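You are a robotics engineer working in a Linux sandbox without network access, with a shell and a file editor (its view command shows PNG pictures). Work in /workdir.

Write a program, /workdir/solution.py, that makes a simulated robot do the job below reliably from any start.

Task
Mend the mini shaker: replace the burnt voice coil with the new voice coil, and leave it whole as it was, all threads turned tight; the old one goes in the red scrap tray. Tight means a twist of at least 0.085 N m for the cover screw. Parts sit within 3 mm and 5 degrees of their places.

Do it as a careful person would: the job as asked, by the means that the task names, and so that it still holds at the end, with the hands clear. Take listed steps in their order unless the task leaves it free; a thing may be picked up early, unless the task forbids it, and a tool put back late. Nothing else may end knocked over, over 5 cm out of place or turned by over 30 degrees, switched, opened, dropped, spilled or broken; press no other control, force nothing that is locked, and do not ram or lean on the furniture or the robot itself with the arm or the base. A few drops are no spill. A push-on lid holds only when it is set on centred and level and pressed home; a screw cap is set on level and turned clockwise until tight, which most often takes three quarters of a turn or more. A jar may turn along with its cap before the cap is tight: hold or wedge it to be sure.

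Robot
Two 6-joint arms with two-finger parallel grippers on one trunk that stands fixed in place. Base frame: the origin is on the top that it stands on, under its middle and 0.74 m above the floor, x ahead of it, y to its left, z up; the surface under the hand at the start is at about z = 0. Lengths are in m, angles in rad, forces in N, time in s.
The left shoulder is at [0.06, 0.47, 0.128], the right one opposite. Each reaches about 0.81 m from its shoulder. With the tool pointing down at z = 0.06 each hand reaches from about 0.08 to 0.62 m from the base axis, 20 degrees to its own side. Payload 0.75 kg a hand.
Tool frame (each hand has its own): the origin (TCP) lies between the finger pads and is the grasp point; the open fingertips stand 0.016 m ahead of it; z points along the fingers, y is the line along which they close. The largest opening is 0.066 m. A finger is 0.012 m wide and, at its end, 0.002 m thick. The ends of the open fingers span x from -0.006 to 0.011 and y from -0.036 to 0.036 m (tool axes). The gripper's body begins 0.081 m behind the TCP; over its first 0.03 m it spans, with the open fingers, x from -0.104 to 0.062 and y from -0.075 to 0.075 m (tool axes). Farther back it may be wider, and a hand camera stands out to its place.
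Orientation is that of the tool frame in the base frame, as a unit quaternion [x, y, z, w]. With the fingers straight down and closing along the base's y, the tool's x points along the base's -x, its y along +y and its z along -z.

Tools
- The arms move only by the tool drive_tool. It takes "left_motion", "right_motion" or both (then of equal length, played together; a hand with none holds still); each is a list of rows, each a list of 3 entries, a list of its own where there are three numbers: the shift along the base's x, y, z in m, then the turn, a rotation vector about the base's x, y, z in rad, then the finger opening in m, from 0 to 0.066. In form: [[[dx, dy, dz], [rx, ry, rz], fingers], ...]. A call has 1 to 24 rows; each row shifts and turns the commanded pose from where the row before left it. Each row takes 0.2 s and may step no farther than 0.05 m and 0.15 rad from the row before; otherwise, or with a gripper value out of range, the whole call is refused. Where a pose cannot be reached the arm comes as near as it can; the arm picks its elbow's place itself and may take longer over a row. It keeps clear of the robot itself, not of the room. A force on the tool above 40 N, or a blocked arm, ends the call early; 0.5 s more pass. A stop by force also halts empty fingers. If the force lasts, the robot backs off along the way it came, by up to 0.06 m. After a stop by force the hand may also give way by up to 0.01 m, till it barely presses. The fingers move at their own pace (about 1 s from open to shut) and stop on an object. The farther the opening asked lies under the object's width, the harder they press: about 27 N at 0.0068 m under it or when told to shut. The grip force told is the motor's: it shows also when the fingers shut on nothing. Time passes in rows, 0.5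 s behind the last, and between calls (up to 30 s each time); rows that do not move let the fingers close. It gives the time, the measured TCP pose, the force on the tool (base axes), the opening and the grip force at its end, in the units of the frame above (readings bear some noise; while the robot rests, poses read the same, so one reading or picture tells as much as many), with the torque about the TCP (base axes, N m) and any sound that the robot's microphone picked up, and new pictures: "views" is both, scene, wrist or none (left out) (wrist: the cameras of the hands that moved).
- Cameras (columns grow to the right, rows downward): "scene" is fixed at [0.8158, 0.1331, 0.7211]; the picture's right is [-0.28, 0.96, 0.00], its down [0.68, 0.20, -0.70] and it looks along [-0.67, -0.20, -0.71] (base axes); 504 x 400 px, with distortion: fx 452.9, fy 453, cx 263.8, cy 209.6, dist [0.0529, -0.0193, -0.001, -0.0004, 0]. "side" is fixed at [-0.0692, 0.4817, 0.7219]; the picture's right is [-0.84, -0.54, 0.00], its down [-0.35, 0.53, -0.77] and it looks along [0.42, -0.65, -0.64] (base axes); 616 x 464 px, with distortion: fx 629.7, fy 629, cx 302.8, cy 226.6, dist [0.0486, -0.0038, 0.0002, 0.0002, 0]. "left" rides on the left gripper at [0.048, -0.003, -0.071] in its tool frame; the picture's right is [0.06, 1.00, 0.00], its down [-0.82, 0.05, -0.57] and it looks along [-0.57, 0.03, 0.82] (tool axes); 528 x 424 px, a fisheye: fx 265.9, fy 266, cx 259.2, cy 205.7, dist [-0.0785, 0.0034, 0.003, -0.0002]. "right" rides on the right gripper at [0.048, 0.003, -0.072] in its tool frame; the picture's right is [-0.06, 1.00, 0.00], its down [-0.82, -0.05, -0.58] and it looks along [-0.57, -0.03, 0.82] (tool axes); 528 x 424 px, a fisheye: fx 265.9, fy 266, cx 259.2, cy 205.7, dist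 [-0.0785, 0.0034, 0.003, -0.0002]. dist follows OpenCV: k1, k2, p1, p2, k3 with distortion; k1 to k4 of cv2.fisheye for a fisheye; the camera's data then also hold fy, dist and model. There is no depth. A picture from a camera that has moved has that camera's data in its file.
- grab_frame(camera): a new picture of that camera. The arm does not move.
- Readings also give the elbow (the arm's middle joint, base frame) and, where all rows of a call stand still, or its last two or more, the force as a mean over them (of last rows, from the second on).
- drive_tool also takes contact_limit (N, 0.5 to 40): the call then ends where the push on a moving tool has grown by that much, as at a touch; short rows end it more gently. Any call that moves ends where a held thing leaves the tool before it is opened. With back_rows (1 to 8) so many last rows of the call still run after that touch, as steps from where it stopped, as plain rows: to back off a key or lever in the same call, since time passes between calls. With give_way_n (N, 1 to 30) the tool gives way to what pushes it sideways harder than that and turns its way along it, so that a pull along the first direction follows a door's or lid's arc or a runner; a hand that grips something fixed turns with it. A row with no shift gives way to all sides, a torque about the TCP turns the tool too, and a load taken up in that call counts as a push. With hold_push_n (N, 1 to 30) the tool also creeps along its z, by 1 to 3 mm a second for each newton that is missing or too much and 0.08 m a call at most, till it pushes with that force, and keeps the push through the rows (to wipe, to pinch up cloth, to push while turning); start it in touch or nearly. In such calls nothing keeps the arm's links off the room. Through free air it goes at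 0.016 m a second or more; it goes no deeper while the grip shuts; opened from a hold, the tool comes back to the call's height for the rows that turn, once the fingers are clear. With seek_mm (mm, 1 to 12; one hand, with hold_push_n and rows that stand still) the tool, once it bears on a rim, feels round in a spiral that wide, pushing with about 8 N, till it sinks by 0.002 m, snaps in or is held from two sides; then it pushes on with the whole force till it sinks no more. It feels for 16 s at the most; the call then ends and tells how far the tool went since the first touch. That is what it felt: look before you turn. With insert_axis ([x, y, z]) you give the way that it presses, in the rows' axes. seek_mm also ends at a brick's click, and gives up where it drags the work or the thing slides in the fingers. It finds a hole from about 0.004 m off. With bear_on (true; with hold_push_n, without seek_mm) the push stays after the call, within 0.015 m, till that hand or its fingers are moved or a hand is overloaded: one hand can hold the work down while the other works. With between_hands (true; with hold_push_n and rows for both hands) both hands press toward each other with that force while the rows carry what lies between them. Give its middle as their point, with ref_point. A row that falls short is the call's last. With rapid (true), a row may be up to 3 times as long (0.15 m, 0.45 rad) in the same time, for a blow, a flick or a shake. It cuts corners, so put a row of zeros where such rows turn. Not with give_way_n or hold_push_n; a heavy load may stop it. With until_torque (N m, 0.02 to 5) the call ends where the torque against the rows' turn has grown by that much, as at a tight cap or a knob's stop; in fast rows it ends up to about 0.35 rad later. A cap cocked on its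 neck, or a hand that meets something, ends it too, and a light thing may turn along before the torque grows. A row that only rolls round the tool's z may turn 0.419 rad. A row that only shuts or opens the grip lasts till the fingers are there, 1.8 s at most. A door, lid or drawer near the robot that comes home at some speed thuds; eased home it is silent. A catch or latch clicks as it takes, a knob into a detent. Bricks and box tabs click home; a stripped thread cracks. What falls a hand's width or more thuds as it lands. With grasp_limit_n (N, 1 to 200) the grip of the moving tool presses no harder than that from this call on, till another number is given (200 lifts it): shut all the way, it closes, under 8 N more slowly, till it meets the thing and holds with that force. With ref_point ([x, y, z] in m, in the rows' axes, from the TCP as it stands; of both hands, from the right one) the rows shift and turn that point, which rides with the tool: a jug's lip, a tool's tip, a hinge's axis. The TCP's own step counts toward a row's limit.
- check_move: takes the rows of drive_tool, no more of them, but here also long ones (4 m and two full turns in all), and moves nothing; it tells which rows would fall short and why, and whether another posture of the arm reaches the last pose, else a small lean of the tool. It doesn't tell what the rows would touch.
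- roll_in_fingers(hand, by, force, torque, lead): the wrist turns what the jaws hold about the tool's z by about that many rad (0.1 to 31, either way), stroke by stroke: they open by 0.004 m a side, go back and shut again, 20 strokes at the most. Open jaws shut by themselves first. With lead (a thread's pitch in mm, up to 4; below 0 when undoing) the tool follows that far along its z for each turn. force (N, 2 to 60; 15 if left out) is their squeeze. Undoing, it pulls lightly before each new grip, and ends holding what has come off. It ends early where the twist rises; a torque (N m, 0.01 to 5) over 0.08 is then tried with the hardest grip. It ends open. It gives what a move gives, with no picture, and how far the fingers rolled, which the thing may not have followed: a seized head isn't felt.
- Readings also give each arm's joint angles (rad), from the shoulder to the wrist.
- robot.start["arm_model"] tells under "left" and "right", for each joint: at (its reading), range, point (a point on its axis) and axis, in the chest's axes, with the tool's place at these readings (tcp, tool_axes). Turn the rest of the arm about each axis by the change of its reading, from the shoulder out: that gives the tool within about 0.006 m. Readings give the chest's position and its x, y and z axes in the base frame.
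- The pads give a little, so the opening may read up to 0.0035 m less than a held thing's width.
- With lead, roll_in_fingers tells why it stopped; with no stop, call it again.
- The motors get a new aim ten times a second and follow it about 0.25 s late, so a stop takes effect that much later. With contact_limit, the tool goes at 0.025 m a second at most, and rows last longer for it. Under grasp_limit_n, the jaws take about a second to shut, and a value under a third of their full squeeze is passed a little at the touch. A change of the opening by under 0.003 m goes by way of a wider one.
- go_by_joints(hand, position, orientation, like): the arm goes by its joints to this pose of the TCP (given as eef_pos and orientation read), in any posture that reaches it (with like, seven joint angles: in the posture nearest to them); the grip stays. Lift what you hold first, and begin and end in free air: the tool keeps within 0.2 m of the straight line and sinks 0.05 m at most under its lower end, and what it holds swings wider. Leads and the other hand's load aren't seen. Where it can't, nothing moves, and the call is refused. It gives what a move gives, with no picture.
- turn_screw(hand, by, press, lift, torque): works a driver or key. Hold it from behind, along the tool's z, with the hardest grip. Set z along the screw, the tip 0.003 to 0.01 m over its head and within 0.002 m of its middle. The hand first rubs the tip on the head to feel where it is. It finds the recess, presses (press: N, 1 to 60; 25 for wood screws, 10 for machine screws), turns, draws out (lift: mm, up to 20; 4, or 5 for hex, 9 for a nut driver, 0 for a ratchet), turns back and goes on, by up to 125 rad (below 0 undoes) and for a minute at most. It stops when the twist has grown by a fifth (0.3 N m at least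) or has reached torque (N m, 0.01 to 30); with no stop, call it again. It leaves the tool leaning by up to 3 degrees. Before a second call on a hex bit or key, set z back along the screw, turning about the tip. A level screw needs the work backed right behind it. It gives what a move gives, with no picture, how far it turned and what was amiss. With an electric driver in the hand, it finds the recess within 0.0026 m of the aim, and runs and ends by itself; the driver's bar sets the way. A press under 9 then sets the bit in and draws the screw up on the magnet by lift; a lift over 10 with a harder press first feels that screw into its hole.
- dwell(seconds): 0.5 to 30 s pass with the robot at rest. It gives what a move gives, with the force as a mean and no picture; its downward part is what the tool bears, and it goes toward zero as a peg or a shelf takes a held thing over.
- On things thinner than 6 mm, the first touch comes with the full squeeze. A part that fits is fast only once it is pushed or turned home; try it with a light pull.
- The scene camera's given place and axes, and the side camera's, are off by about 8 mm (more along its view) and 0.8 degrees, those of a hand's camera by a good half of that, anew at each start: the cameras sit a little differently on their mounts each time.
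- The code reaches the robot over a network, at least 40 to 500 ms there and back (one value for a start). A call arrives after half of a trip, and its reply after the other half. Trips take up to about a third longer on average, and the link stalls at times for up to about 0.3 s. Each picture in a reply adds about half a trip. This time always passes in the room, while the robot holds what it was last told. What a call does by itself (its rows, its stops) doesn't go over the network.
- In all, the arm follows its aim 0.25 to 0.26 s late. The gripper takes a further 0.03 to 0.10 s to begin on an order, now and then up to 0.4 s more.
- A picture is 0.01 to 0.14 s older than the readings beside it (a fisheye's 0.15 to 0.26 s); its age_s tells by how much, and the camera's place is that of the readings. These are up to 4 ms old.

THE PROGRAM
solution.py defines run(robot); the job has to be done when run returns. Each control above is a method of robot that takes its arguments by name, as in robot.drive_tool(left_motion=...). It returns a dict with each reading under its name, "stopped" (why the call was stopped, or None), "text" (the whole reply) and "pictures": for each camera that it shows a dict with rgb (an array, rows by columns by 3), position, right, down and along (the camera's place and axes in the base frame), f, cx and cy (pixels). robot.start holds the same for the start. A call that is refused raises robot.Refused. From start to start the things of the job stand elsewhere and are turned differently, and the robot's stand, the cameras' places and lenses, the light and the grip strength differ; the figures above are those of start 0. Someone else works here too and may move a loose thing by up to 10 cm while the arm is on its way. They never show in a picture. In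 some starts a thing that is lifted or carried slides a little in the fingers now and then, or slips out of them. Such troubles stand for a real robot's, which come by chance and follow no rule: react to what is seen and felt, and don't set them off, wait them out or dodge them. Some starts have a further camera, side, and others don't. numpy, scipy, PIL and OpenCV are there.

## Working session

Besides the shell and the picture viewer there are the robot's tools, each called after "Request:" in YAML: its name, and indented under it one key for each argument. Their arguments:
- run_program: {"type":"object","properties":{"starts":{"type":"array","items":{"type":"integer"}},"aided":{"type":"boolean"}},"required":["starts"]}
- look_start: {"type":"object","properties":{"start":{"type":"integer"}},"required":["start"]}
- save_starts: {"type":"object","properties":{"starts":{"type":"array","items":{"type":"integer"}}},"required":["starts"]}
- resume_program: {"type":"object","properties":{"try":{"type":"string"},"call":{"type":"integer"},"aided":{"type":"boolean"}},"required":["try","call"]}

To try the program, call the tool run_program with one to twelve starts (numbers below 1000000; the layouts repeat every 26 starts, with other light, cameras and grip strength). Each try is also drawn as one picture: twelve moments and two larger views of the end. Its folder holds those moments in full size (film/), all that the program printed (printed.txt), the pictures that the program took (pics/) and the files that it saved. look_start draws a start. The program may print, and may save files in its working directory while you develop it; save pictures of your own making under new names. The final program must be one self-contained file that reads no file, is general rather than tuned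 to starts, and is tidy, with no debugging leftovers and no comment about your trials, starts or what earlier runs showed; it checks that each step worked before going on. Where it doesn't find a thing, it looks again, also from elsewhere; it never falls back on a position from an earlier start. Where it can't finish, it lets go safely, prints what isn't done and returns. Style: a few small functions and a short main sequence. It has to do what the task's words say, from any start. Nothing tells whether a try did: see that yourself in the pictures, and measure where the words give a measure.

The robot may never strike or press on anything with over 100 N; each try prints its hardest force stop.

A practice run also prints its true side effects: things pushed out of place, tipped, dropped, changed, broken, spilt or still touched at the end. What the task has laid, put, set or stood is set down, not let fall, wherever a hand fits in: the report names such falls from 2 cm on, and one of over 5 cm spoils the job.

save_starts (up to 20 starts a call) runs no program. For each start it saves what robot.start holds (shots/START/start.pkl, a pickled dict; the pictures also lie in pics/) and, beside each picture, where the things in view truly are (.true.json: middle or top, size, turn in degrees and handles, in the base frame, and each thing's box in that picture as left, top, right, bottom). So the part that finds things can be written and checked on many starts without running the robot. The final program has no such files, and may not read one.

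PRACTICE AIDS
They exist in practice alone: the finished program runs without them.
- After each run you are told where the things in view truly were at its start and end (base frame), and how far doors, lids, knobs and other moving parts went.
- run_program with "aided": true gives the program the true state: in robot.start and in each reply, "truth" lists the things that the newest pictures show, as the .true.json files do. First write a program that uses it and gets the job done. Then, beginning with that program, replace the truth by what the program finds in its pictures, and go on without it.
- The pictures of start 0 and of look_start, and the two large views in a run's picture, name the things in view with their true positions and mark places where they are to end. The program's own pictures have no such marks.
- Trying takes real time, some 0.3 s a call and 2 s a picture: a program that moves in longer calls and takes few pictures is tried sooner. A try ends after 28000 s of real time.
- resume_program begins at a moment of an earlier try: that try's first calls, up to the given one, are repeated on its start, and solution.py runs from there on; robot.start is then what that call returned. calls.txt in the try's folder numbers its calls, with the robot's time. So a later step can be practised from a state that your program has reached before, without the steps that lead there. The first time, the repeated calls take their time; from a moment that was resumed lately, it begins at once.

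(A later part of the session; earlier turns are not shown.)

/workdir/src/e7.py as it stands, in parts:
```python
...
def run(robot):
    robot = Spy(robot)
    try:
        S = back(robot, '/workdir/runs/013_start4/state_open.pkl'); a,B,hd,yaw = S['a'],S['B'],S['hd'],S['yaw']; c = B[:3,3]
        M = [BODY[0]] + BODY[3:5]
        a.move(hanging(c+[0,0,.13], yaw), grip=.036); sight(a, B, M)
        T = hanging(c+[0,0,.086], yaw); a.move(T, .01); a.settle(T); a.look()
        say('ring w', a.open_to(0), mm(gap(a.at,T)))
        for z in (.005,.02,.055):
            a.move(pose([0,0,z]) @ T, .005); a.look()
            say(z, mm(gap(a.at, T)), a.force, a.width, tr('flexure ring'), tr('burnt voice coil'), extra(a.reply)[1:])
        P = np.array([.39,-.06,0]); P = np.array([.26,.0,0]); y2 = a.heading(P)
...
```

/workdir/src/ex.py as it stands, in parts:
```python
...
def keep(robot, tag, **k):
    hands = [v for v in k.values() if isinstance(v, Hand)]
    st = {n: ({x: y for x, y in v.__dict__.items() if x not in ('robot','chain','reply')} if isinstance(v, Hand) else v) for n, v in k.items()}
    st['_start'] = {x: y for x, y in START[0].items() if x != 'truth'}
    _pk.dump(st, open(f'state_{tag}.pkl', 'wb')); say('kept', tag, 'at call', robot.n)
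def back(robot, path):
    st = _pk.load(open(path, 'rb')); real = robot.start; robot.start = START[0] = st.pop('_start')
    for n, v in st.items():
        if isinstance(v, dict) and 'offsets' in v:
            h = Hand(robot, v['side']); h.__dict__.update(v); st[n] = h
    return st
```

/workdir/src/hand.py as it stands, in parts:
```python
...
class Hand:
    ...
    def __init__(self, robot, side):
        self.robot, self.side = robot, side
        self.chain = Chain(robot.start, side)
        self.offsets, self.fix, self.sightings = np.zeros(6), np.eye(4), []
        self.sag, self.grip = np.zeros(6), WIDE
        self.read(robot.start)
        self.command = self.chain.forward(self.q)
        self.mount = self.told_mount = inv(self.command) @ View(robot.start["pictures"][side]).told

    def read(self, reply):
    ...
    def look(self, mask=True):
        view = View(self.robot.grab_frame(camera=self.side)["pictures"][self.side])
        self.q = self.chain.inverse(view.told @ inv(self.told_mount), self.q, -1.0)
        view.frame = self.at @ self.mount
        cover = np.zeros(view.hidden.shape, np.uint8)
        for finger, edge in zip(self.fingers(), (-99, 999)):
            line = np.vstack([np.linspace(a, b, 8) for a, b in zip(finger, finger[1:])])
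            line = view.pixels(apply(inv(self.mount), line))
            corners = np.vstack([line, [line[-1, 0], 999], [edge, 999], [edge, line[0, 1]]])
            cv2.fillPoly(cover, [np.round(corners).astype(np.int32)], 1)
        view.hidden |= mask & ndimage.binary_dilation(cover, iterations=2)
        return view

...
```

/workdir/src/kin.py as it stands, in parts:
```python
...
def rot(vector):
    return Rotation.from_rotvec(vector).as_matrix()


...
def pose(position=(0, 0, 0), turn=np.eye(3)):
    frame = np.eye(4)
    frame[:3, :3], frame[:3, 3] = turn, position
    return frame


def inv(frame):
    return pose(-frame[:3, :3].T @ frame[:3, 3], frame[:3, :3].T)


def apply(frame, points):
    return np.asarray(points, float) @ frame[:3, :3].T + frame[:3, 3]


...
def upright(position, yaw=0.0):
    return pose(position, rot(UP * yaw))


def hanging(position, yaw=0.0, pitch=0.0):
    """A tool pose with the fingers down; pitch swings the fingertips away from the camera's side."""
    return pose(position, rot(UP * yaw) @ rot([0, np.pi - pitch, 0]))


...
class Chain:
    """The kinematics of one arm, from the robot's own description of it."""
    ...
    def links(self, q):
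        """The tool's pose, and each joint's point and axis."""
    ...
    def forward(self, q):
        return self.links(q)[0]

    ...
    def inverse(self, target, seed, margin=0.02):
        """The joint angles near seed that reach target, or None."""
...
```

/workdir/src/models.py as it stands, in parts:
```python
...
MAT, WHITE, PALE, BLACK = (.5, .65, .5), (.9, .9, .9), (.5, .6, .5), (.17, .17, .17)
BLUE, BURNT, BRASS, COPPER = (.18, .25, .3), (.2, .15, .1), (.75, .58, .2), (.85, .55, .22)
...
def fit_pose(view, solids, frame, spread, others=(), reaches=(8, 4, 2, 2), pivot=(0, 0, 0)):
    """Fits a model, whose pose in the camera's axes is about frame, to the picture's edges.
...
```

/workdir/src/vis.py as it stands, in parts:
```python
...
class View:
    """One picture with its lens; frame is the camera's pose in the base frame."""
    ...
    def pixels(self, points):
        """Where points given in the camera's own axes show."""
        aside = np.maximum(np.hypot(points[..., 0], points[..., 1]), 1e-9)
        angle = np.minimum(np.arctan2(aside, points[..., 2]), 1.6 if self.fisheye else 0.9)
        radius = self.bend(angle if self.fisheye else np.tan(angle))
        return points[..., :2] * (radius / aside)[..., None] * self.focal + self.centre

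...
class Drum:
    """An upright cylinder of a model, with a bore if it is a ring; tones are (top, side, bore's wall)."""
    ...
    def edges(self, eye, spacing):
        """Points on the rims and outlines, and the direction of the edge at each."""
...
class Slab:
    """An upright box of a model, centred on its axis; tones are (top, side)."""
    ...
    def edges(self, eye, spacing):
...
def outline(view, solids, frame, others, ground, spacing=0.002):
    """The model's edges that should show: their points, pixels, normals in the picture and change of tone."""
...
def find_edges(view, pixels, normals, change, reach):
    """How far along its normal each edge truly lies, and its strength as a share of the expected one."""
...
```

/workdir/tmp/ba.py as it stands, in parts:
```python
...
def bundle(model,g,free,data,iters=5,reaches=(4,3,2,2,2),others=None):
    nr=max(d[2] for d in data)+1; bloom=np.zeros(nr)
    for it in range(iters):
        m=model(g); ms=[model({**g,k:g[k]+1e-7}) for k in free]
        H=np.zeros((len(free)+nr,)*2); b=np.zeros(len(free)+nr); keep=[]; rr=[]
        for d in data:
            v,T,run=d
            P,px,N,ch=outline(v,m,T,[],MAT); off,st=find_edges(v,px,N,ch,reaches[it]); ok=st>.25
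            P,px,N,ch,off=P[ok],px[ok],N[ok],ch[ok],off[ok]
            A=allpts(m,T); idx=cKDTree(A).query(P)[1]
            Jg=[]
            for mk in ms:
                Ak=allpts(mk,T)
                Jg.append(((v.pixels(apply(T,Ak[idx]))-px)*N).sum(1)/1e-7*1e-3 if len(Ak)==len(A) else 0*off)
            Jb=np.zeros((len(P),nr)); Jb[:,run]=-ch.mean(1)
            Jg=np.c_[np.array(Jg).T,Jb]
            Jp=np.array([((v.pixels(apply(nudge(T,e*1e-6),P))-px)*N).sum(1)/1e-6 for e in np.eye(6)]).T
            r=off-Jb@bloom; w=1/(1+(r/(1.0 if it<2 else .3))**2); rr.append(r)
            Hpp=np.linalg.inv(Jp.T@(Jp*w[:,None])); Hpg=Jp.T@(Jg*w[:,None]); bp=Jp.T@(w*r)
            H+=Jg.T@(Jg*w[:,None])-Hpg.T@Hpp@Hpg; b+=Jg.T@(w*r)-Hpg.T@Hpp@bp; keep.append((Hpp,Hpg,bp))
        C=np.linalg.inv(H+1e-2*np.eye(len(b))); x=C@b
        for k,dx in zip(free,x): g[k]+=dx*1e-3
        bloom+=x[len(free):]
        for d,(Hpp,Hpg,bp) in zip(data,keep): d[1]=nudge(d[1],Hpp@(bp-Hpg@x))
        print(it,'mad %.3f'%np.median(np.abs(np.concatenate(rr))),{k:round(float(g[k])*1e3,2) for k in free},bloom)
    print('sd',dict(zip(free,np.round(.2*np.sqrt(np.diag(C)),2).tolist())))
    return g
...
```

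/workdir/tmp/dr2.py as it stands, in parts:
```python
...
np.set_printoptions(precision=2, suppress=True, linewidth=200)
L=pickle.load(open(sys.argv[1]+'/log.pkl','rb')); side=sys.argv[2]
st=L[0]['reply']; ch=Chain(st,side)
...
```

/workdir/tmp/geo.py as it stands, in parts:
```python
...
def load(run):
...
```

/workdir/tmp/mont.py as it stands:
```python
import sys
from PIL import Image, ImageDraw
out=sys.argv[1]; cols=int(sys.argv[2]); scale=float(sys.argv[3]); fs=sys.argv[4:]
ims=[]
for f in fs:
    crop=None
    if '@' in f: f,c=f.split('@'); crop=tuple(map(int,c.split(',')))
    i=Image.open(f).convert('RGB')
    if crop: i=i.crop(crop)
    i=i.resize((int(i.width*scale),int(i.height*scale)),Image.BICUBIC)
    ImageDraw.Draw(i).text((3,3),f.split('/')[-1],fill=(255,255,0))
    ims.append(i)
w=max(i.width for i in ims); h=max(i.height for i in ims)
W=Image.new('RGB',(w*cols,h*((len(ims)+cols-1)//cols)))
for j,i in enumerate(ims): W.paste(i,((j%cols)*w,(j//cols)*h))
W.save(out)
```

View /workdir/tmp/m.png

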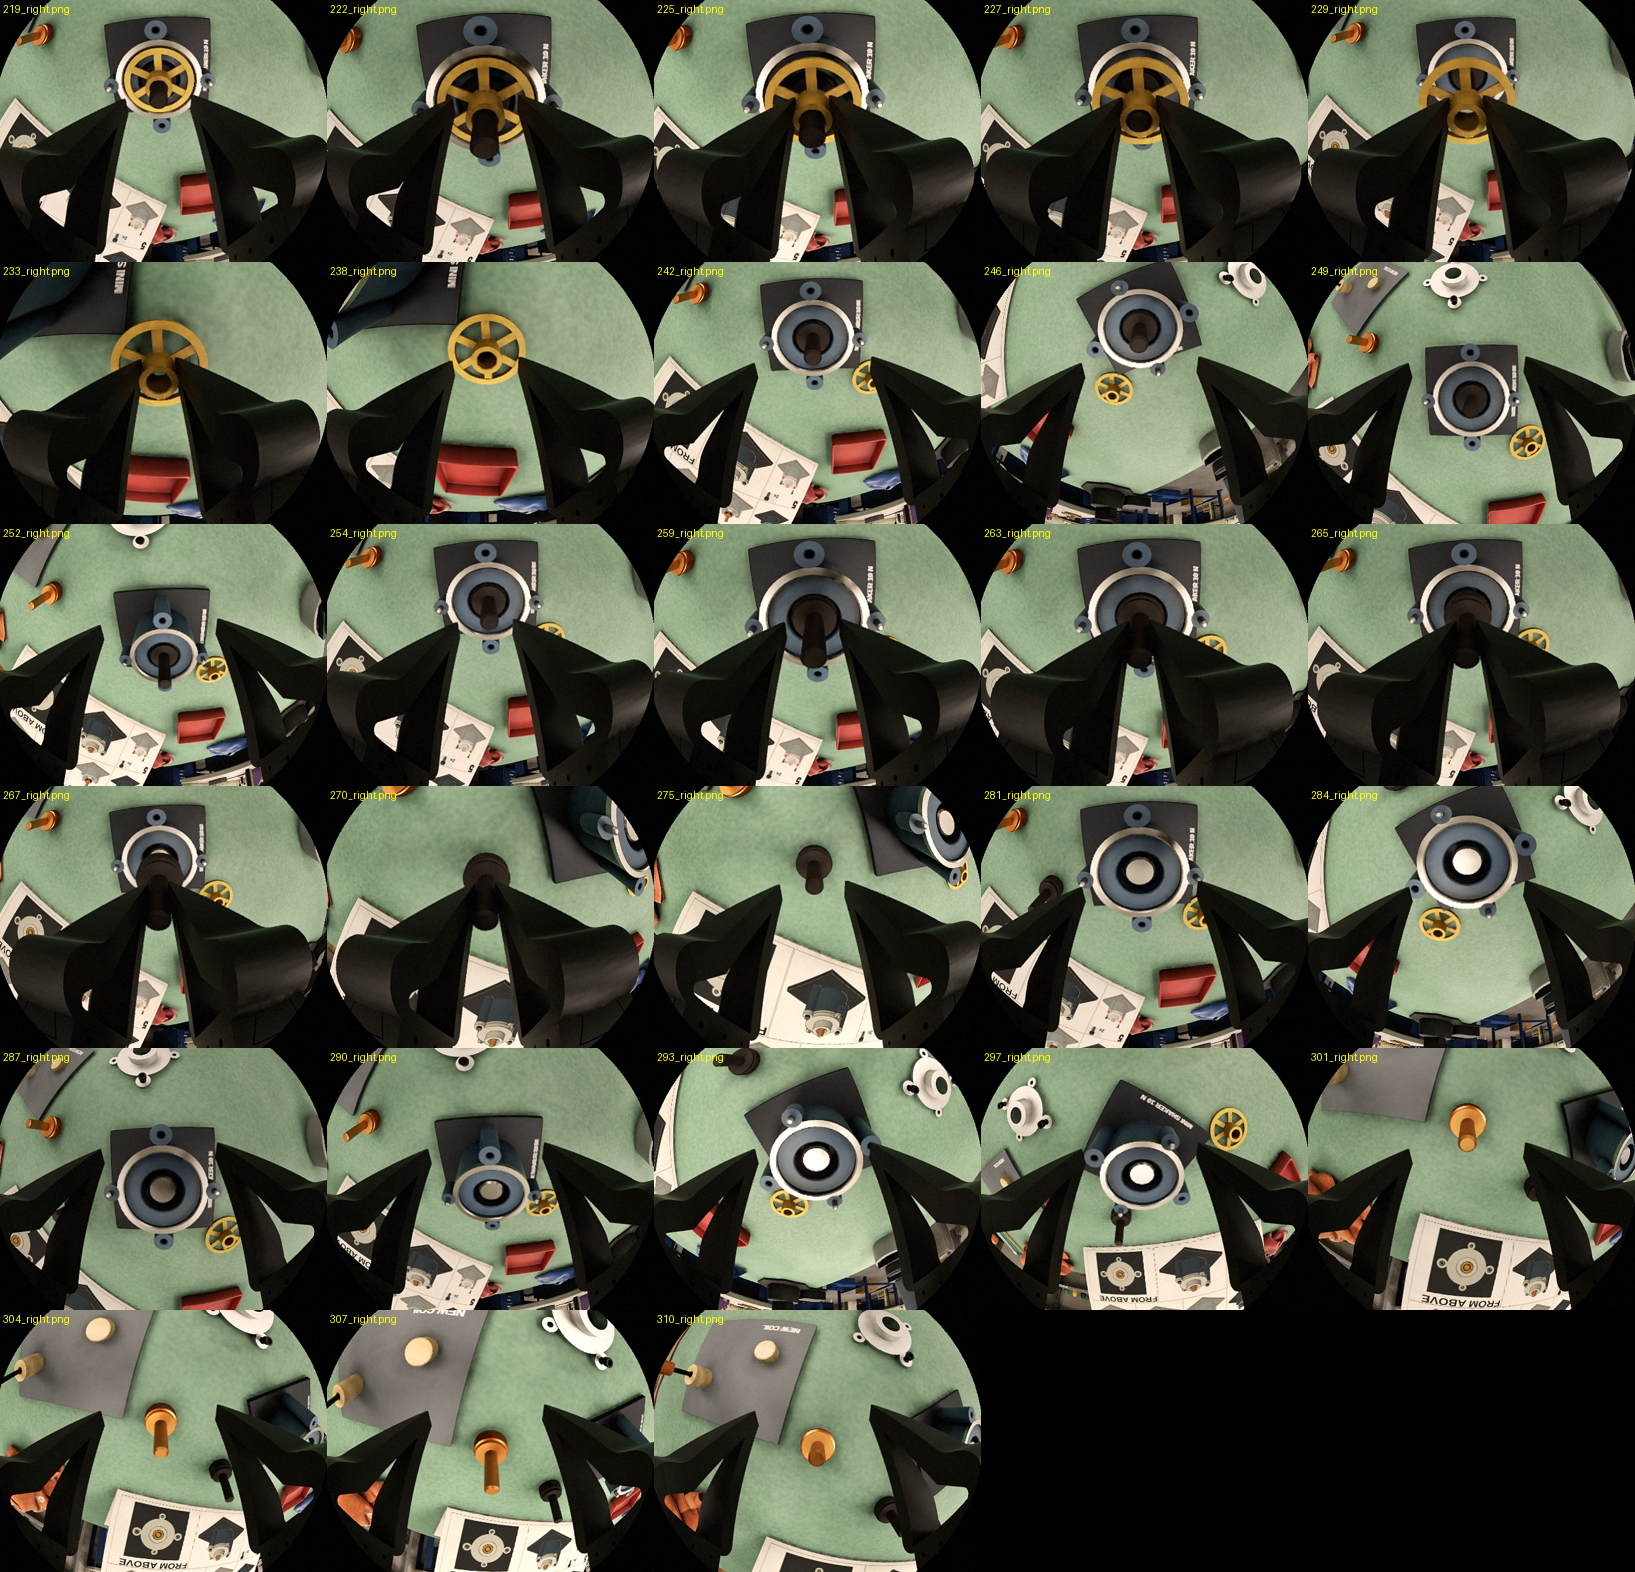

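```bash
cd /workdir && P=runs/014_start4/pics; python3 tmp/mont.py tmp/m.png 3 3.4 $P/281_right.png@180,60,335,215 $P/290_right.png@185,130,340,285 $P/259_right.png@180,80,335,235 $P/301_right.png@185,60,340,215 $P/307_right.png@185,160,340,315 $P/275_right.png@185,60,340,215
```

```text
(no output)
```

View /workdir/tmp/m.png

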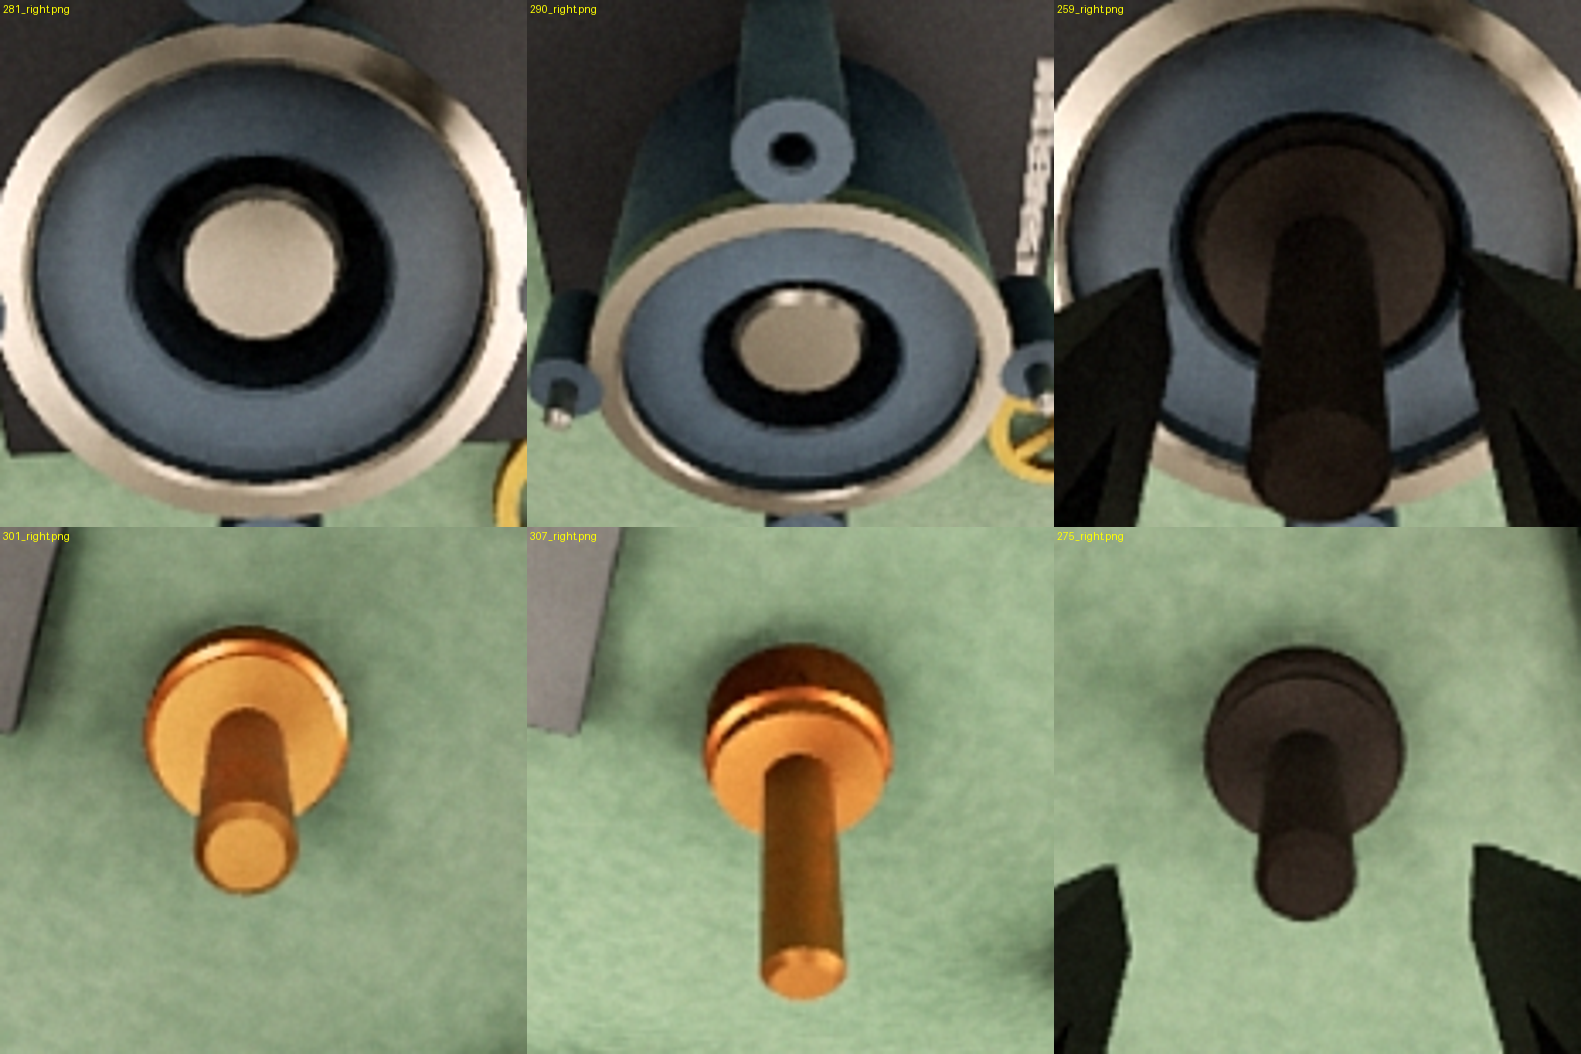

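```bash
cd /workdir && cat > tmp/lib.py <<'EOF'
import pickle,sys,glob
for f in ('kin','vis','models'): exec(open(f'/workdir/src/{f}.py').read())
np.set_printoptions(precision=3, suppress=True, linewidth=200)
from scipy.spatial import cKDTree
def views(run):
    L=pickle.load(open(run+'/log.pkl','rb')); out=[]; last=None
    for e in L:
        if e['name']=='grab_frame': last=e
        elif e['name']=='note' and 'view' in e:
            v=View(last['reply']['pictures'][e['side']],e['view']); v.hidden=e['hidden']; v.truth=last['reply'].get('truth',[]); v.n=last['n']; v.at=e['at']; v.mount=e['mount']; v.note=e; out.append(v)
    return out
def true(v,name):
    t=[t for t in v.truth if t['name']==name and 'centre' in t]
    return t[0] if t else None
def draw(v,pts,box=None,sc=4):
    im=cv2.resize((v.rgb[:,:,::-1]*255).astype(np.uint8),None,fx=sc,fy=sc,interpolation=cv2.INTER_CUBIC)
    for p,c in pts:
        for q in p: cv2.circle(im,tuple(np.round((q+.5)*sc-.5).astype(int)),1,c,-1)
    if box is not None:
        im=cv2.copyMakeBorder(im,800,800,800,800,cv2.BORDER_CONSTANT); b=(np.array(box)*sc+800).astype(int); im=im[b[1]:b[3],b[0]:b[2]]
    return im
def show(v,m,T,half=90,sc=3,others=(),z=.06,ground=MAT):
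    P,px,N,ch=outline(v,m,T,others,ground); off,st=find_edges(v,px,N,ch,2); c=np.round(v.pixels(apply(T,[0,0,z])))
    ok=(st>.25)&(abs(off)<.8)
    return draw(v,[(px[ok],(0,255,0)),(px[~ok],(0,0,255))],np.r_[c-half,c+half],sc)
def sheet(ims,cols,name='/workdir/tmp/m.png'):
    h=max(i.shape[0] for i in ims); w=max(i.shape[1] for i in ims); W=np.zeros((h*((len(ims)+cols-1)//cols),w*cols,3),np.uint8)
    for j,i in enumerate(ims): W[j//cols*h:j//cols*h+i.shape[0],j%cols*w:j%cols*w+i.shape[1]]=i
    cv2.imwrite(name,W)
def allpts(m,T): return np.vstack([s.edges(inv(T)[:3,3],.002)[0] for s in m])
def bundle(model,g,free,data,reaches=(4,3,3,2,2,2,2),prior=None):
    bloom=np.zeros(1)
    for it,reach in enumerate(reaches):
        H=np.zeros((len(free)+1,)*2); b=np.zeros(len(free)+1); keep=[]; rr=[]
        for d in data:
            v,T,kind=d[:3]; m=model(g,kind); ms=[model({**g,k:g[k]+1e-7},kind) for k in free]
            P,px,N,ch=outline(v,m,T,[],MAT); off,st=find_edges(v,px,N,ch,reach); ok=st>.25
            P,px,N,ch,off=P[ok],px[ok],N[ok],ch[ok],off[ok]
            A=allpts(m,T); idx=cKDTree(A).query(P)[1]; Jg=[]
            for mk in ms:
                Ak=allpts(mk,T); Jg.append(((v.pixels(apply(T,Ak[idx]))-px)*N).sum(1)/1e-7*1e-3 if len(Ak)==len(A) else 0*off)
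            Jb=-ch.mean(1)[:,None]; Jg=np.c_[np.array(Jg).T,Jb]
            Jp=np.array([((v.pixels(apply(T@pose(e[:3]*1e-6,rot(e[3:]*1e-6)),P))-px)*N).sum(1)/1e-6 for e in np.eye(6)]).T
            r=off-Jb@bloom; w=1/(1+(r/(1.0 if it<2 else .3))**2); rr.append(r)
            Hpp=np.linalg.inv(Jp.T@(Jp*w[:,None])+np.diag(.04/np.square(prior if prior is not None else np.repeat([.01,.1],3)))); Hpg=Jp.T@(Jg*w[:,None]); bp=Jp.T@(w*r)
            H+=Jg.T@(Jg*w[:,None])-Hpg.T@Hpp@Hpg; b+=Jg.T@(w*r)-Hpg.T@Hpp@bp; keep.append((Hpp,Hpg,bp))
        C=np.linalg.inv(H+1e-1*np.eye(len(b))); x=C@b
        for k,dx in zip(free,x): g[k]+=dx*1e-3
        bloom+=x[len(free):]
        for d,(Hpp,Hpg,bp) in zip(data,keep): s=Hpp@(bp-Hpg@x); d[1]=d[1]@pose(s[:3],rot(s[3:]))
    print('mad %.3f'%np.median(np.abs(np.concatenate(rr))),{k:round(float(g[k])*1e3,2) for k in free},bloom)
    print('sd',dict(zip(free,np.round(.2*np.sqrt(np.diag(C)),2).tolist())))
    return g
EOF
cat > tmp/ba2.py <<'EOF'
exec(open('/workdir/tmp/lib.py').read())
SLATE=(.36,.42,.47); NAVY=(.1,.15,.17); STEEL=(.8,.75,.68); VOID=(.03,.03,.03); DBRASS=(.45,.3,.08); BRASS=(.8,.62,.22)
g=dict(Rb=.036,R=.036,Ri=.029,zt=.062,zr=.067,gap=.0165,pole=.0105,pz=.061,post=.0085,hole=.003,lug=.0065,lz=.05,pin=.002,ro=.0275,ri=.022,rz=.066,hub=.0095,hb=.007,hz=.082,cr=.015,cz=.059,dr=.014,dz=.062,sr=.006,sz=.104,ex=.044,dy=.041,ph=.0602)
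def model(g,kind):
    m=[Slab(g['ph'],g['ph'],0,.0083,(BLACK,(.08,.08,.08))),Drum(0,0,g['Rb'],.008,g['zt'],(SLATE,NAVY,VOID),g['gap']),Drum(0,0,g['R'],g['zt'],g['zr'],(STEEL,(.3,.36,.22),(.15,.13,.1)),g['Ri']),Drum(0,0,.017,.008,.043,(VOID,VOID))]
    for s in (-1,1): m+=[Drum(s*g['ex'],0,g['post'],.008,.067,(SLATE,NAVY,VOID),g['hole']),Drum(s*g['ex'],0,.004,.008,.06,(VOID,VOID)),Drum(0,s*g['dy'],g['lug'],g['lz'],.067,(SLATE,NAVY)),Drum(0,s*g['dy'],g['pin'],.067,.075,(STEEL,NAVY))]
    if kind==0: m+=[Drum(0,0,g['pole'],.04,g['pz'],(STEEL,VOID))]
    if kind>=1: m+=[Drum(0,0,g['cr'],.043,g['cz'],(VOID,VOID)),Drum(0,0,g['dr'],g['cz'],g['dz'],(BURNT,VOID)),Drum(0,0,g['sr'],g['dz'],g['sz'],(BURNT,(.1,.07,.05)))]
    if kind==2: m+=[Drum(0,0,g['ro'],.062,g['rz'],(BRASS,DBRASS,DBRASS),g['ri']),Drum(0,0,g['hub'],.062,g['hz'],(BRASS,DBRASS,VOID),g['hb'])]
    return m
B=upright([.286,-.109,0],np.radians(-123))
A=views('runs/013_start4'); C=views('runs/014_start4')
sel=[(v,2) for v in A[-8:]]+[(C[i],1) for i in (7,8,9,10,11)]+[(C[i],0) for i in range(18,24)]
data=[]
for v,k in sel:
    T,sh,_=fit_pose(v,model(g,k),inv(v.frame)@B,np.repeat([.004,.02],3),pivot=(0,0,.06)); data.append([v,T,k])
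g=bundle(model,g,['Rb','R','Ri','zt','zr','gap','pole','pz','post','hole','lug','lz','ro','ri','rz','hub','hb','hz','sz','sr','dy','ph'],data)
print([round(fit_pose(v,model(g,k),T,np.repeat([.004,.02],3),reaches=(2,))[1],2) for v,T,k in data])
sheet([show(data[i][0],model(g,data[i][2]),data[i][1],85) for i in (2,6,9,13,16,18)],3)
EOF
python3 tmp/ba2.py
```

```text
mad 0.232 {'Rb': 33.39, 'R': 36.24, 'Ri': 30.93, 'zt': 61.65, 'zr': 67.16, 'gap': 18.06, 'pole': 10.77, 'pz': 58.2, 'post': 8.54, 'hole': 2.95, 'lug': 7.08, 'lz': 46.96, 'ro': 29.14, 'ri': 23.85, 'rz': 66.86, 'hub': 10.09, 'hb': 6.73, 'hz': 82.45, 'sz': 103.65, 'sr': 5.85, 'dy': 40.9, 'ph': 60.12} [-0.426]
sd {'Rb': 0.41, 'R': 0.01, 'Ri': 0.01, 'zt': 0.02, 'zr': 0.02, 'gap': 0.01, 'pole': 0.01, 'pz': 0.03, 'post': 0.0, 'hole': 0.01, 'lug': 0.01, 'lz': 0.6, 'ro': 0.01, 'ri': 0.01, 'rz': 0.03, 'hub': 0.01, 'hb': 0.01, 'hz': 0.06, 'sz': 0.05, 'sr': 0.01, 'dy': 0.01, 'ph': 0.01}
[np.float64(0.86), np.float64(0.83), np.float64(0.83), np.float64(0.85), np.float64(0.83), np.float64(0.85), np.float64(0.85), np.float64(0.76), np.float64(0.84), np.float64(0.85), np.float64(0.85), np.float64(0.73), np.float64(0.81), np.float64(0.72), np.float64(0.78), np.float64(0.77), np.float64(0.64), np.float64(0.82), np.float64(0.76)]
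```

View /workdir/tmp/m.png

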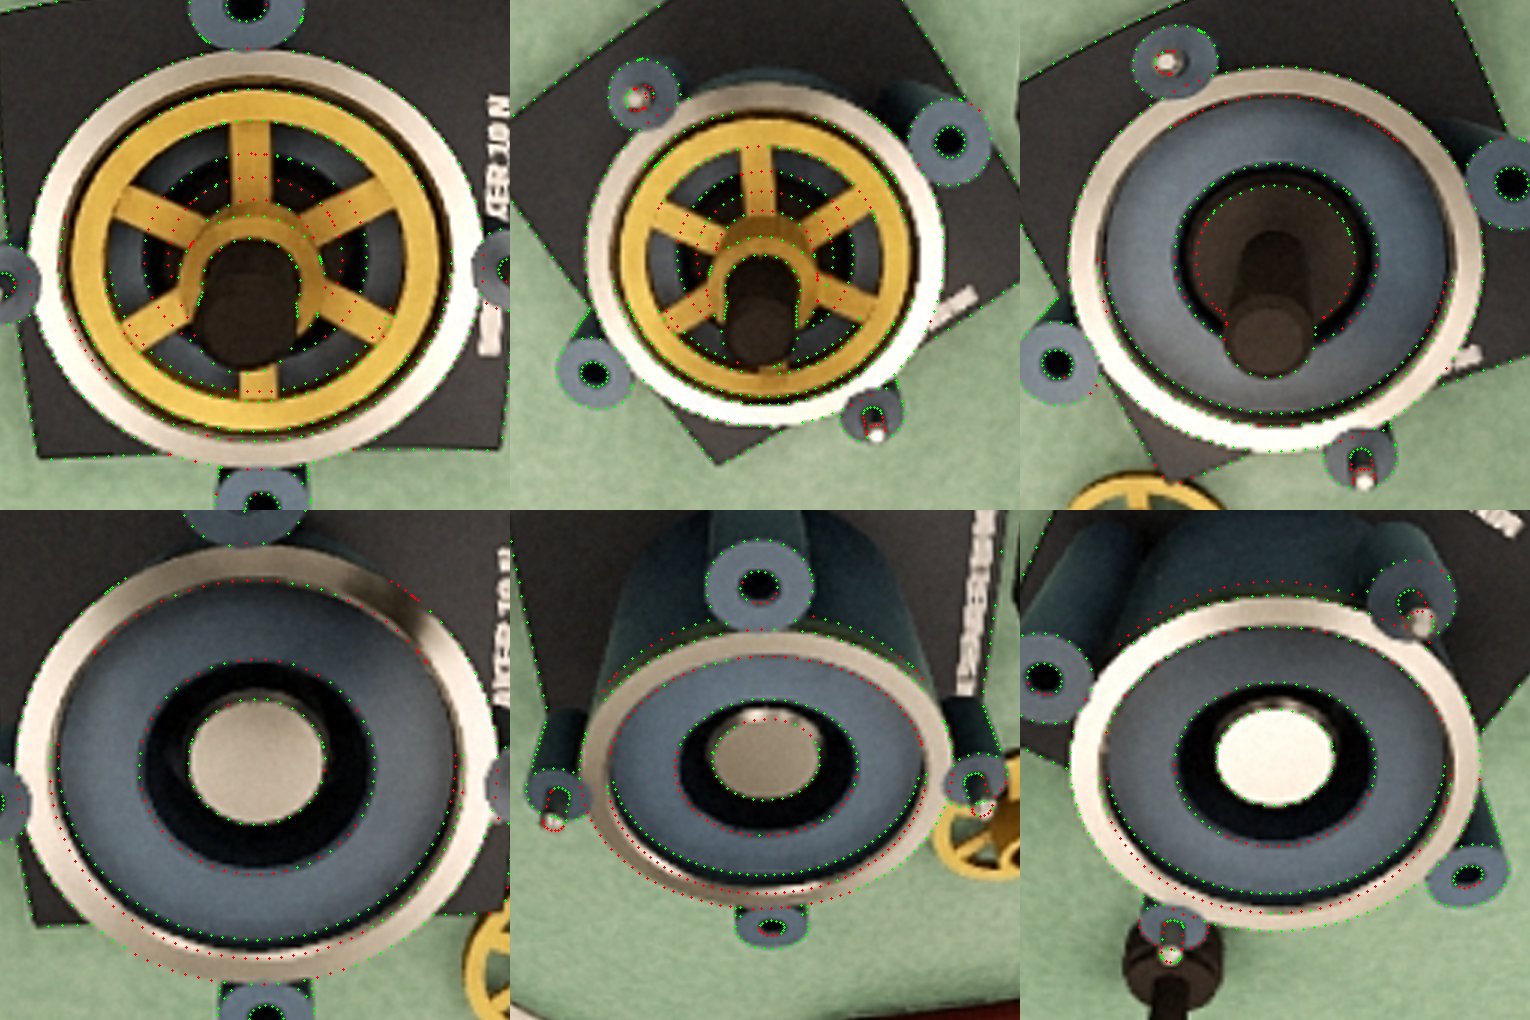

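```bash
cd /workdir && cat > tmp/ba3.py <<'EOF'
exec(open('/workdir/tmp/lib.py').read())
C=views('runs/014_start4')
COP=(.88,.58,.22); DCOP=(.42,.2,.04); DB=(.1,.07,.05)
g=dict(cr=.015,c0=.001,cz=.016,dr=.014,dz=.019,sr=.006,sz=.060,tr=.005)
def model(g,kind):
    t=(COP,DCOP) if kind else (BURNT,DB)
    return [Drum(0,0,g['cr'],g['c0'],g['cz'],t),Drum(0,0,g['dr'],g['cz'],g['dz'],(t[0],t[0])),Drum(0,0,g['sr'],g['dz'],g['sz'],t)]
N=upright([.375,-.261,0]); Q=upright([.4,-.147,0]); data=[]
for i,k in [(24,1),(25,1),(26,1),(27,1),(17,0),(18,0),(20,0),(21,1),(10,1),(11,1),(25,0),(26,0)]:
    v=C[i]; T,sh,_=fit_pose(v,model(g,k),inv(v.frame)@(N if k else Q),[.005,.005,.001,.004,.004,.001],reaches=(12,8,4,2,2)); print(i,round(sh,2),(v.frame@T)[:3,3],end='; ')
    if sh>.4: data.append([v,T,k])
g=bundle(model,g,['cr','c0','cz','dr','dz','sr','sz'],data,prior=[.01,.01,.00005,.0005,.0005,.001])
sheet([show(v,model(g,k),T,50,4,z=.035) for v,T,k in data[:8]],4)
for i in (6,7,8,9):
    print(i,true(C[i],'flexure ring'))
EOF
python3 tmp/ba3.py
```

```text
24 0.45 [ 0.373 -0.262 -0.   ]; 25 0.51 [ 0.372 -0.262  0.001]; 26 0.53 [ 0.372 -0.262  0.002]; 27 0.47 [ 0.373 -0.261  0.   ]; 17 0.39 [ 0.398 -0.149  0.002]; 18 0.63 [ 0.398 -0.146  0.   ]; 20 0.0 [ 0.4   -0.147  0.   ]; 21 0.68 [ 0.373 -0.259  0.001]; 10 0.69 [ 0.372 -0.26   0.001]; 11 0.64 [ 0.373 -0.259  0.001]; 25 0.85 [ 0.398 -0.149  0.001]; 26 0.78 [ 0.397 -0.149  0.001]; mad 0.103 {'cr': 16.2, 'c0': 2.66, 'cz': 15.14, 'dr': 14.45, 'dz': 19.59, 'sr': 5.82, 'sz': 59.85} [-0.066]
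sd {'cr': 0.03, 'c0': 0.27, 'cz': 0.25, 'dr': 0.04, 'dz': 0.24, 'sr': 0.01, 'sz': 0.17}
6 {'name': 'flexure ring', 'centre': [0.26, 0.002, 0.01], 'size': [0.055, 0.055, 0.02], 'yaw': -113.0, 'tilt': 0, 'foot_top_z': [0.0, 0.02]}
7 {'name': 'flexure ring', 'centre': [0.26, 0.002, 0.01], 'size': [0.055, 0.055, 0.02], 'yaw': -113.0, 'tilt': 0, 'foot_top_z': [0.0, 0.02]}
8 {'name': 'flexure ring', 'centre': [0.26, 0.002, 0.01], 'size': [0.055, 0.055, 0.02], 'yaw': -113.0, 'tilt': 0, 'foot_top_z': [0.0, 0.02]}
9 {'name': 'flexure ring', 'centre': [0.26, 0.002, 0.01], 'size': [0.055, 0.055, 0.02], 'yaw': -113.0, 'tilt': 0, 'foot_top_z': [0.0, 0.02]}
```

View /workdir/tmp/m.png

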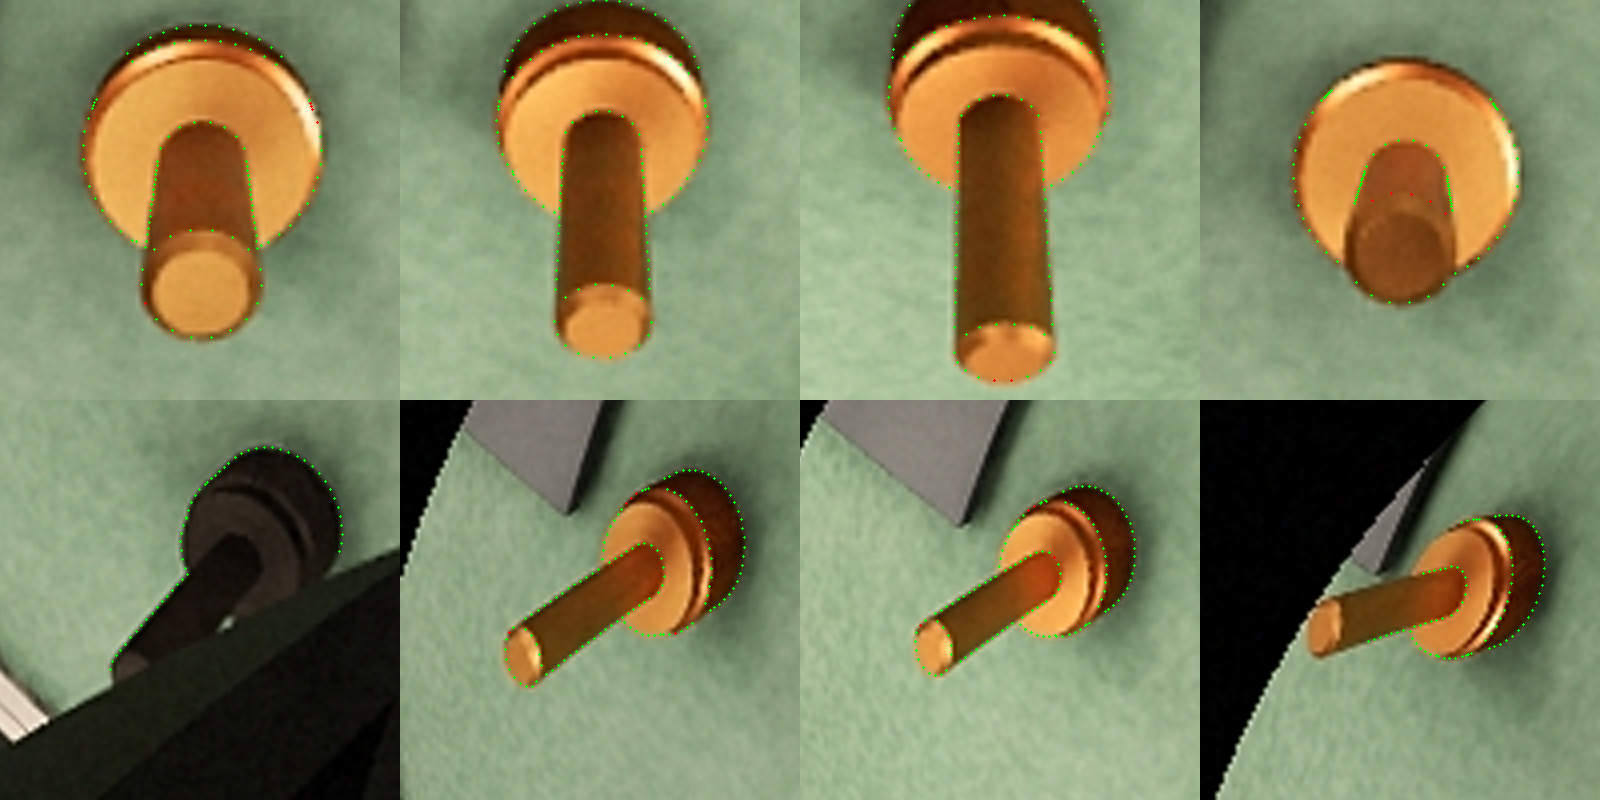

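```bash
cd /workdir
cat > tmp/reach.py <<'EOF'
exec(open('/workdir/tmp/lib.py').read())
st=pickle.load(open('shots/0/start.pkl','rb')); ch=Chain(st,'right'); q0=np.array(st['right_joint angles'])[ch.used]
for pitch in (0,.15,.3):
  for z in (.025,.05,.095,.13,.16,.2,.25,.3):
    o=[];q=q0
    for r in np.arange(.40,.72,.002):
        p=ch.shoulder*[1,1,0]+[r*np.cos(.9),r*np.sin(.9),z]
        q2=ch.inverse(hanging(p,.9,pitch),q)
        if q2 is None: break
        q=q2;o.append((r,q[2]))
    o=np.array(o); print(pitch,z,'max %.3f elbow %.2f'%tuple(o[-1]),' r at elbow .9/.7/.55:',[round(float(np.interp(-e,-o[:,1],o[:,0])),3) for e in (.9,.7,.55)])
q=q0
for z in (.025,.095,.2):
  q=q0
  for r in np.arange(.40,.05,-.002):
    q2=ch.inverse(hanging(ch.shoulder*[1,1,0]+[r*np.cos(.9),r*np.sin(.9),z],.9),q)
    if q2 is None: break
    q=q2
  print('min',z,r,q)
print(ch.links(q0)[1], ch.forward(q0)[:3,3])
ims=[]
for s in range(26):
    st=pickle.load(open(f'shots/{s}/start.pkl','rb')); o=[]
    for side in ('left','right'):
        rgb=np.asarray(st['pictures'][side]['rgb'])/255; g=(rgb[...,1]>1.05*rgb[...,0])&(rgb[...,1]>1.05*rgb[...,2])&(rgb[...,1]>.25)
        o+=[np.median(rgb[g],0),round(g.mean(),2)]
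    print(s,*o)
    ims.append(cv2.resize(np.asarray(st['pictures']['right']['rgb'])[:,:,::-1],None,fx=.5,fy=.5,interpolation=cv2.INTER_AREA))
sheet(ims[:24],6)
EOF
python3 tmp/reach.py
```

```text
0 0.025 max 0.598 elbow 0.24  r at elbow .9/.7/.55: [0.56, 0.579, 0.589]
0 0.05 max 0.592 elbow 0.34  r at elbow .9/.7/.55: [0.556, 0.574, 0.584]
0 0.095 max 0.582 elbow 0.28  r at elbow .9/.7/.55: [0.544, 0.563, 0.573]
0 0.13 max 0.570 elbow 0.33  r at elbow .9/.7/.55: [0.532, 0.551, 0.561]
0 0.16 max 0.558 elbow 0.35  r at elbow .9/.7/.55: [0.519, 0.539, 0.55]
0 0.2 max 0.540 elbow 0.33  r at elbow .9/.7/.55: [0.5, 0.52, 0.531]
0 0.25 max 0.512 elbow 0.32  r at elbow .9/.7/.55: [0.469, 0.491, 0.502]
0 0.3 max 0.476 elbow 0.36  r at elbow .9/.7/.55: [0.43, 0.454, 0.466]
0.15 0.025 max 0.628 elbow 0.26  r at elbow .9/.7/.55: [0.591, 0.609, 0.619]
0.15 0.05 max 0.622 elbow 0.35  r at elbow .9/.7/.55: [0.586, 0.604, 0.614]
0.15 0.095 max 0.612 elbow 0.31  r at elbow .9/.7/.55: [0.574, 0.593, 0.603]
0.15 0.13 max 0.600 elbow 0.35  r at elbow .9/.7/.55: [0.562, 0.582, 0.592]
0.15 0.16 max 0.590 elbow 0.28  r at elbow .9/.7/.55: [0.55, 0.57, 0.58]
0.15 0.2 max 0.572 elbow 0.28  r at elbow .9/.7/.55: [0.531, 0.551, 0.562]
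0.15 0.25 max 0.544 elbow 0.28  r at elbow .9/.7/.55: [0.5, 0.522, 0.533]
0.15 0.3 max 0.510 elbow 0.23  r at elbow .9/.7/.55: [0.462, 0.486, 0.498]
0.3 0.025 max 0.658 elbow 0.28  r at elbow .9/.7/.55: [0.621, 0.639, 0.649]
0.3 0.05 max 0.654 elbow 0.26  r at elbow .9/.7/.55: [0.616, 0.635, 0.645]
0.3 0.095 max 0.644 elbow 0.22  r at elbow .9/.7/.55: [0.605, 0.624, 0.634]
0.3 0.13 max 0.632 elbow 0.33  r at elbow .9/.7/.55: [0.594, 0.613, 0.623]
0.3 0.16 max 0.622 elbow 0.27  r at elbow .9/.7/.55: [0.582, 0.602, 0.612]
0.3 0.2 max 0.604 elbow 0.30  r at elbow .9/.7/.55: [0.563, 0.584, 0.594]
0.3 0.25 max 0.576 elbow 0.34  r at elbow .9/.7/.55: [0.534, 0.555, 0.567]
0.3 0.3 max 0.544 elbow 0.25  r at elbow .9/.7/.55: [0.497, 0.52, 0.532]
min 0.025 0.05199999999999971 [ 0.9   -1.038  2.973  0.     1.208 -0.001]
min 0.095 0.05199999999999971 [ 0.9   -1.14   2.753  0.     1.529 -0.001]
min 0.2 0.05199999999999971 [ 0.9   -1.084  2.389  0.     1.838 -0.001]
[[ 0.06  -0.47   0.08 ]
 [ 0.06  -0.47   0.128]
 [ 0.129 -0.386  0.414]
 [ 0.255 -0.231  0.425]
 [ 0.318 -0.153  0.431]
 [ 0.317 -0.155  0.326]] [ 0.316 -0.156  0.231]
0 [0.631 0.725 0.62 ] 0.3 [0.635 0.722 0.639] 0.32
1 [0.498 0.627 0.545] 0.37 [0.569 0.71  0.612] 0.36
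2 [0.459 0.561 0.482] 0.28 [0.557 0.663 0.557] 0.33
3 [0.639 0.776 0.678] 0.31 [0.533 0.639 0.557] 0.27
4 [0.561 0.659 0.533] 0.29 [0.553 0.627 0.498] 0.32
5 [0.659 0.737 0.6  ] 0.29 [0.671 0.78  0.655] 0.26
6 [0.537 0.627 0.514] 0.24 [0.639 0.765 0.639] 0.31
7 [0.529 0.647 0.573] 0.29 [0.545 0.651 0.569] 0.28
8 [0.486 0.565 0.467] 0.27 [0.58  0.671 0.549] 0.25
9 [0.627 0.753 0.635] 0.35 [0.659 0.78  0.663] 0.3
10 [0.659 0.796 0.714] 0.28 [0.624 0.722 0.643] 0.27
11 [0.647 0.714 0.569] 0.28 [0.612 0.667 0.522] 0.27
12 [0.565 0.659 0.58 ] 0.29 [0.694 0.757 0.639] 0.32
13 [0.573 0.702 0.588] 0.32 [0.6   0.714 0.584] 0.33
14 [0.706 0.812 0.698] 0.27 [0.875 0.992 0.863] 0.17
15 [0.694 0.78  0.655] 0.33 [0.604 0.718 0.635] 0.33
16 [0.651 0.745 0.671] 0.24 [0.749 0.851 0.776] 0.34
17 [0.557 0.671 0.584] 0.3 [0.51  0.643 0.576] 0.35
18 [0.588 0.686 0.588] 0.34 [0.627 0.725 0.624] 0.31
19 [0.635 0.745 0.671] 0.26 [0.675 0.792 0.725] 0.29
20 [0.651 0.749 0.675] 0.29 [0.745 0.875 0.804] 0.33
21 [0.549 0.671 0.596] 0.34 [0.682 0.788 0.698] 0.35
22 [0.612 0.722 0.643] 0.3 [0.62  0.663 0.549] 0.09
23 [0.588 0.71  0.62 ] 0.3 [0.592 0.71  0.627] 0.38
24 [0.71  0.788 0.69 ] 0.25 [0.714 0.808 0.718] 0.28
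25 [0.604 0.714 0.584] 0.33 [0.612 0.741 0.631] 0.27
```

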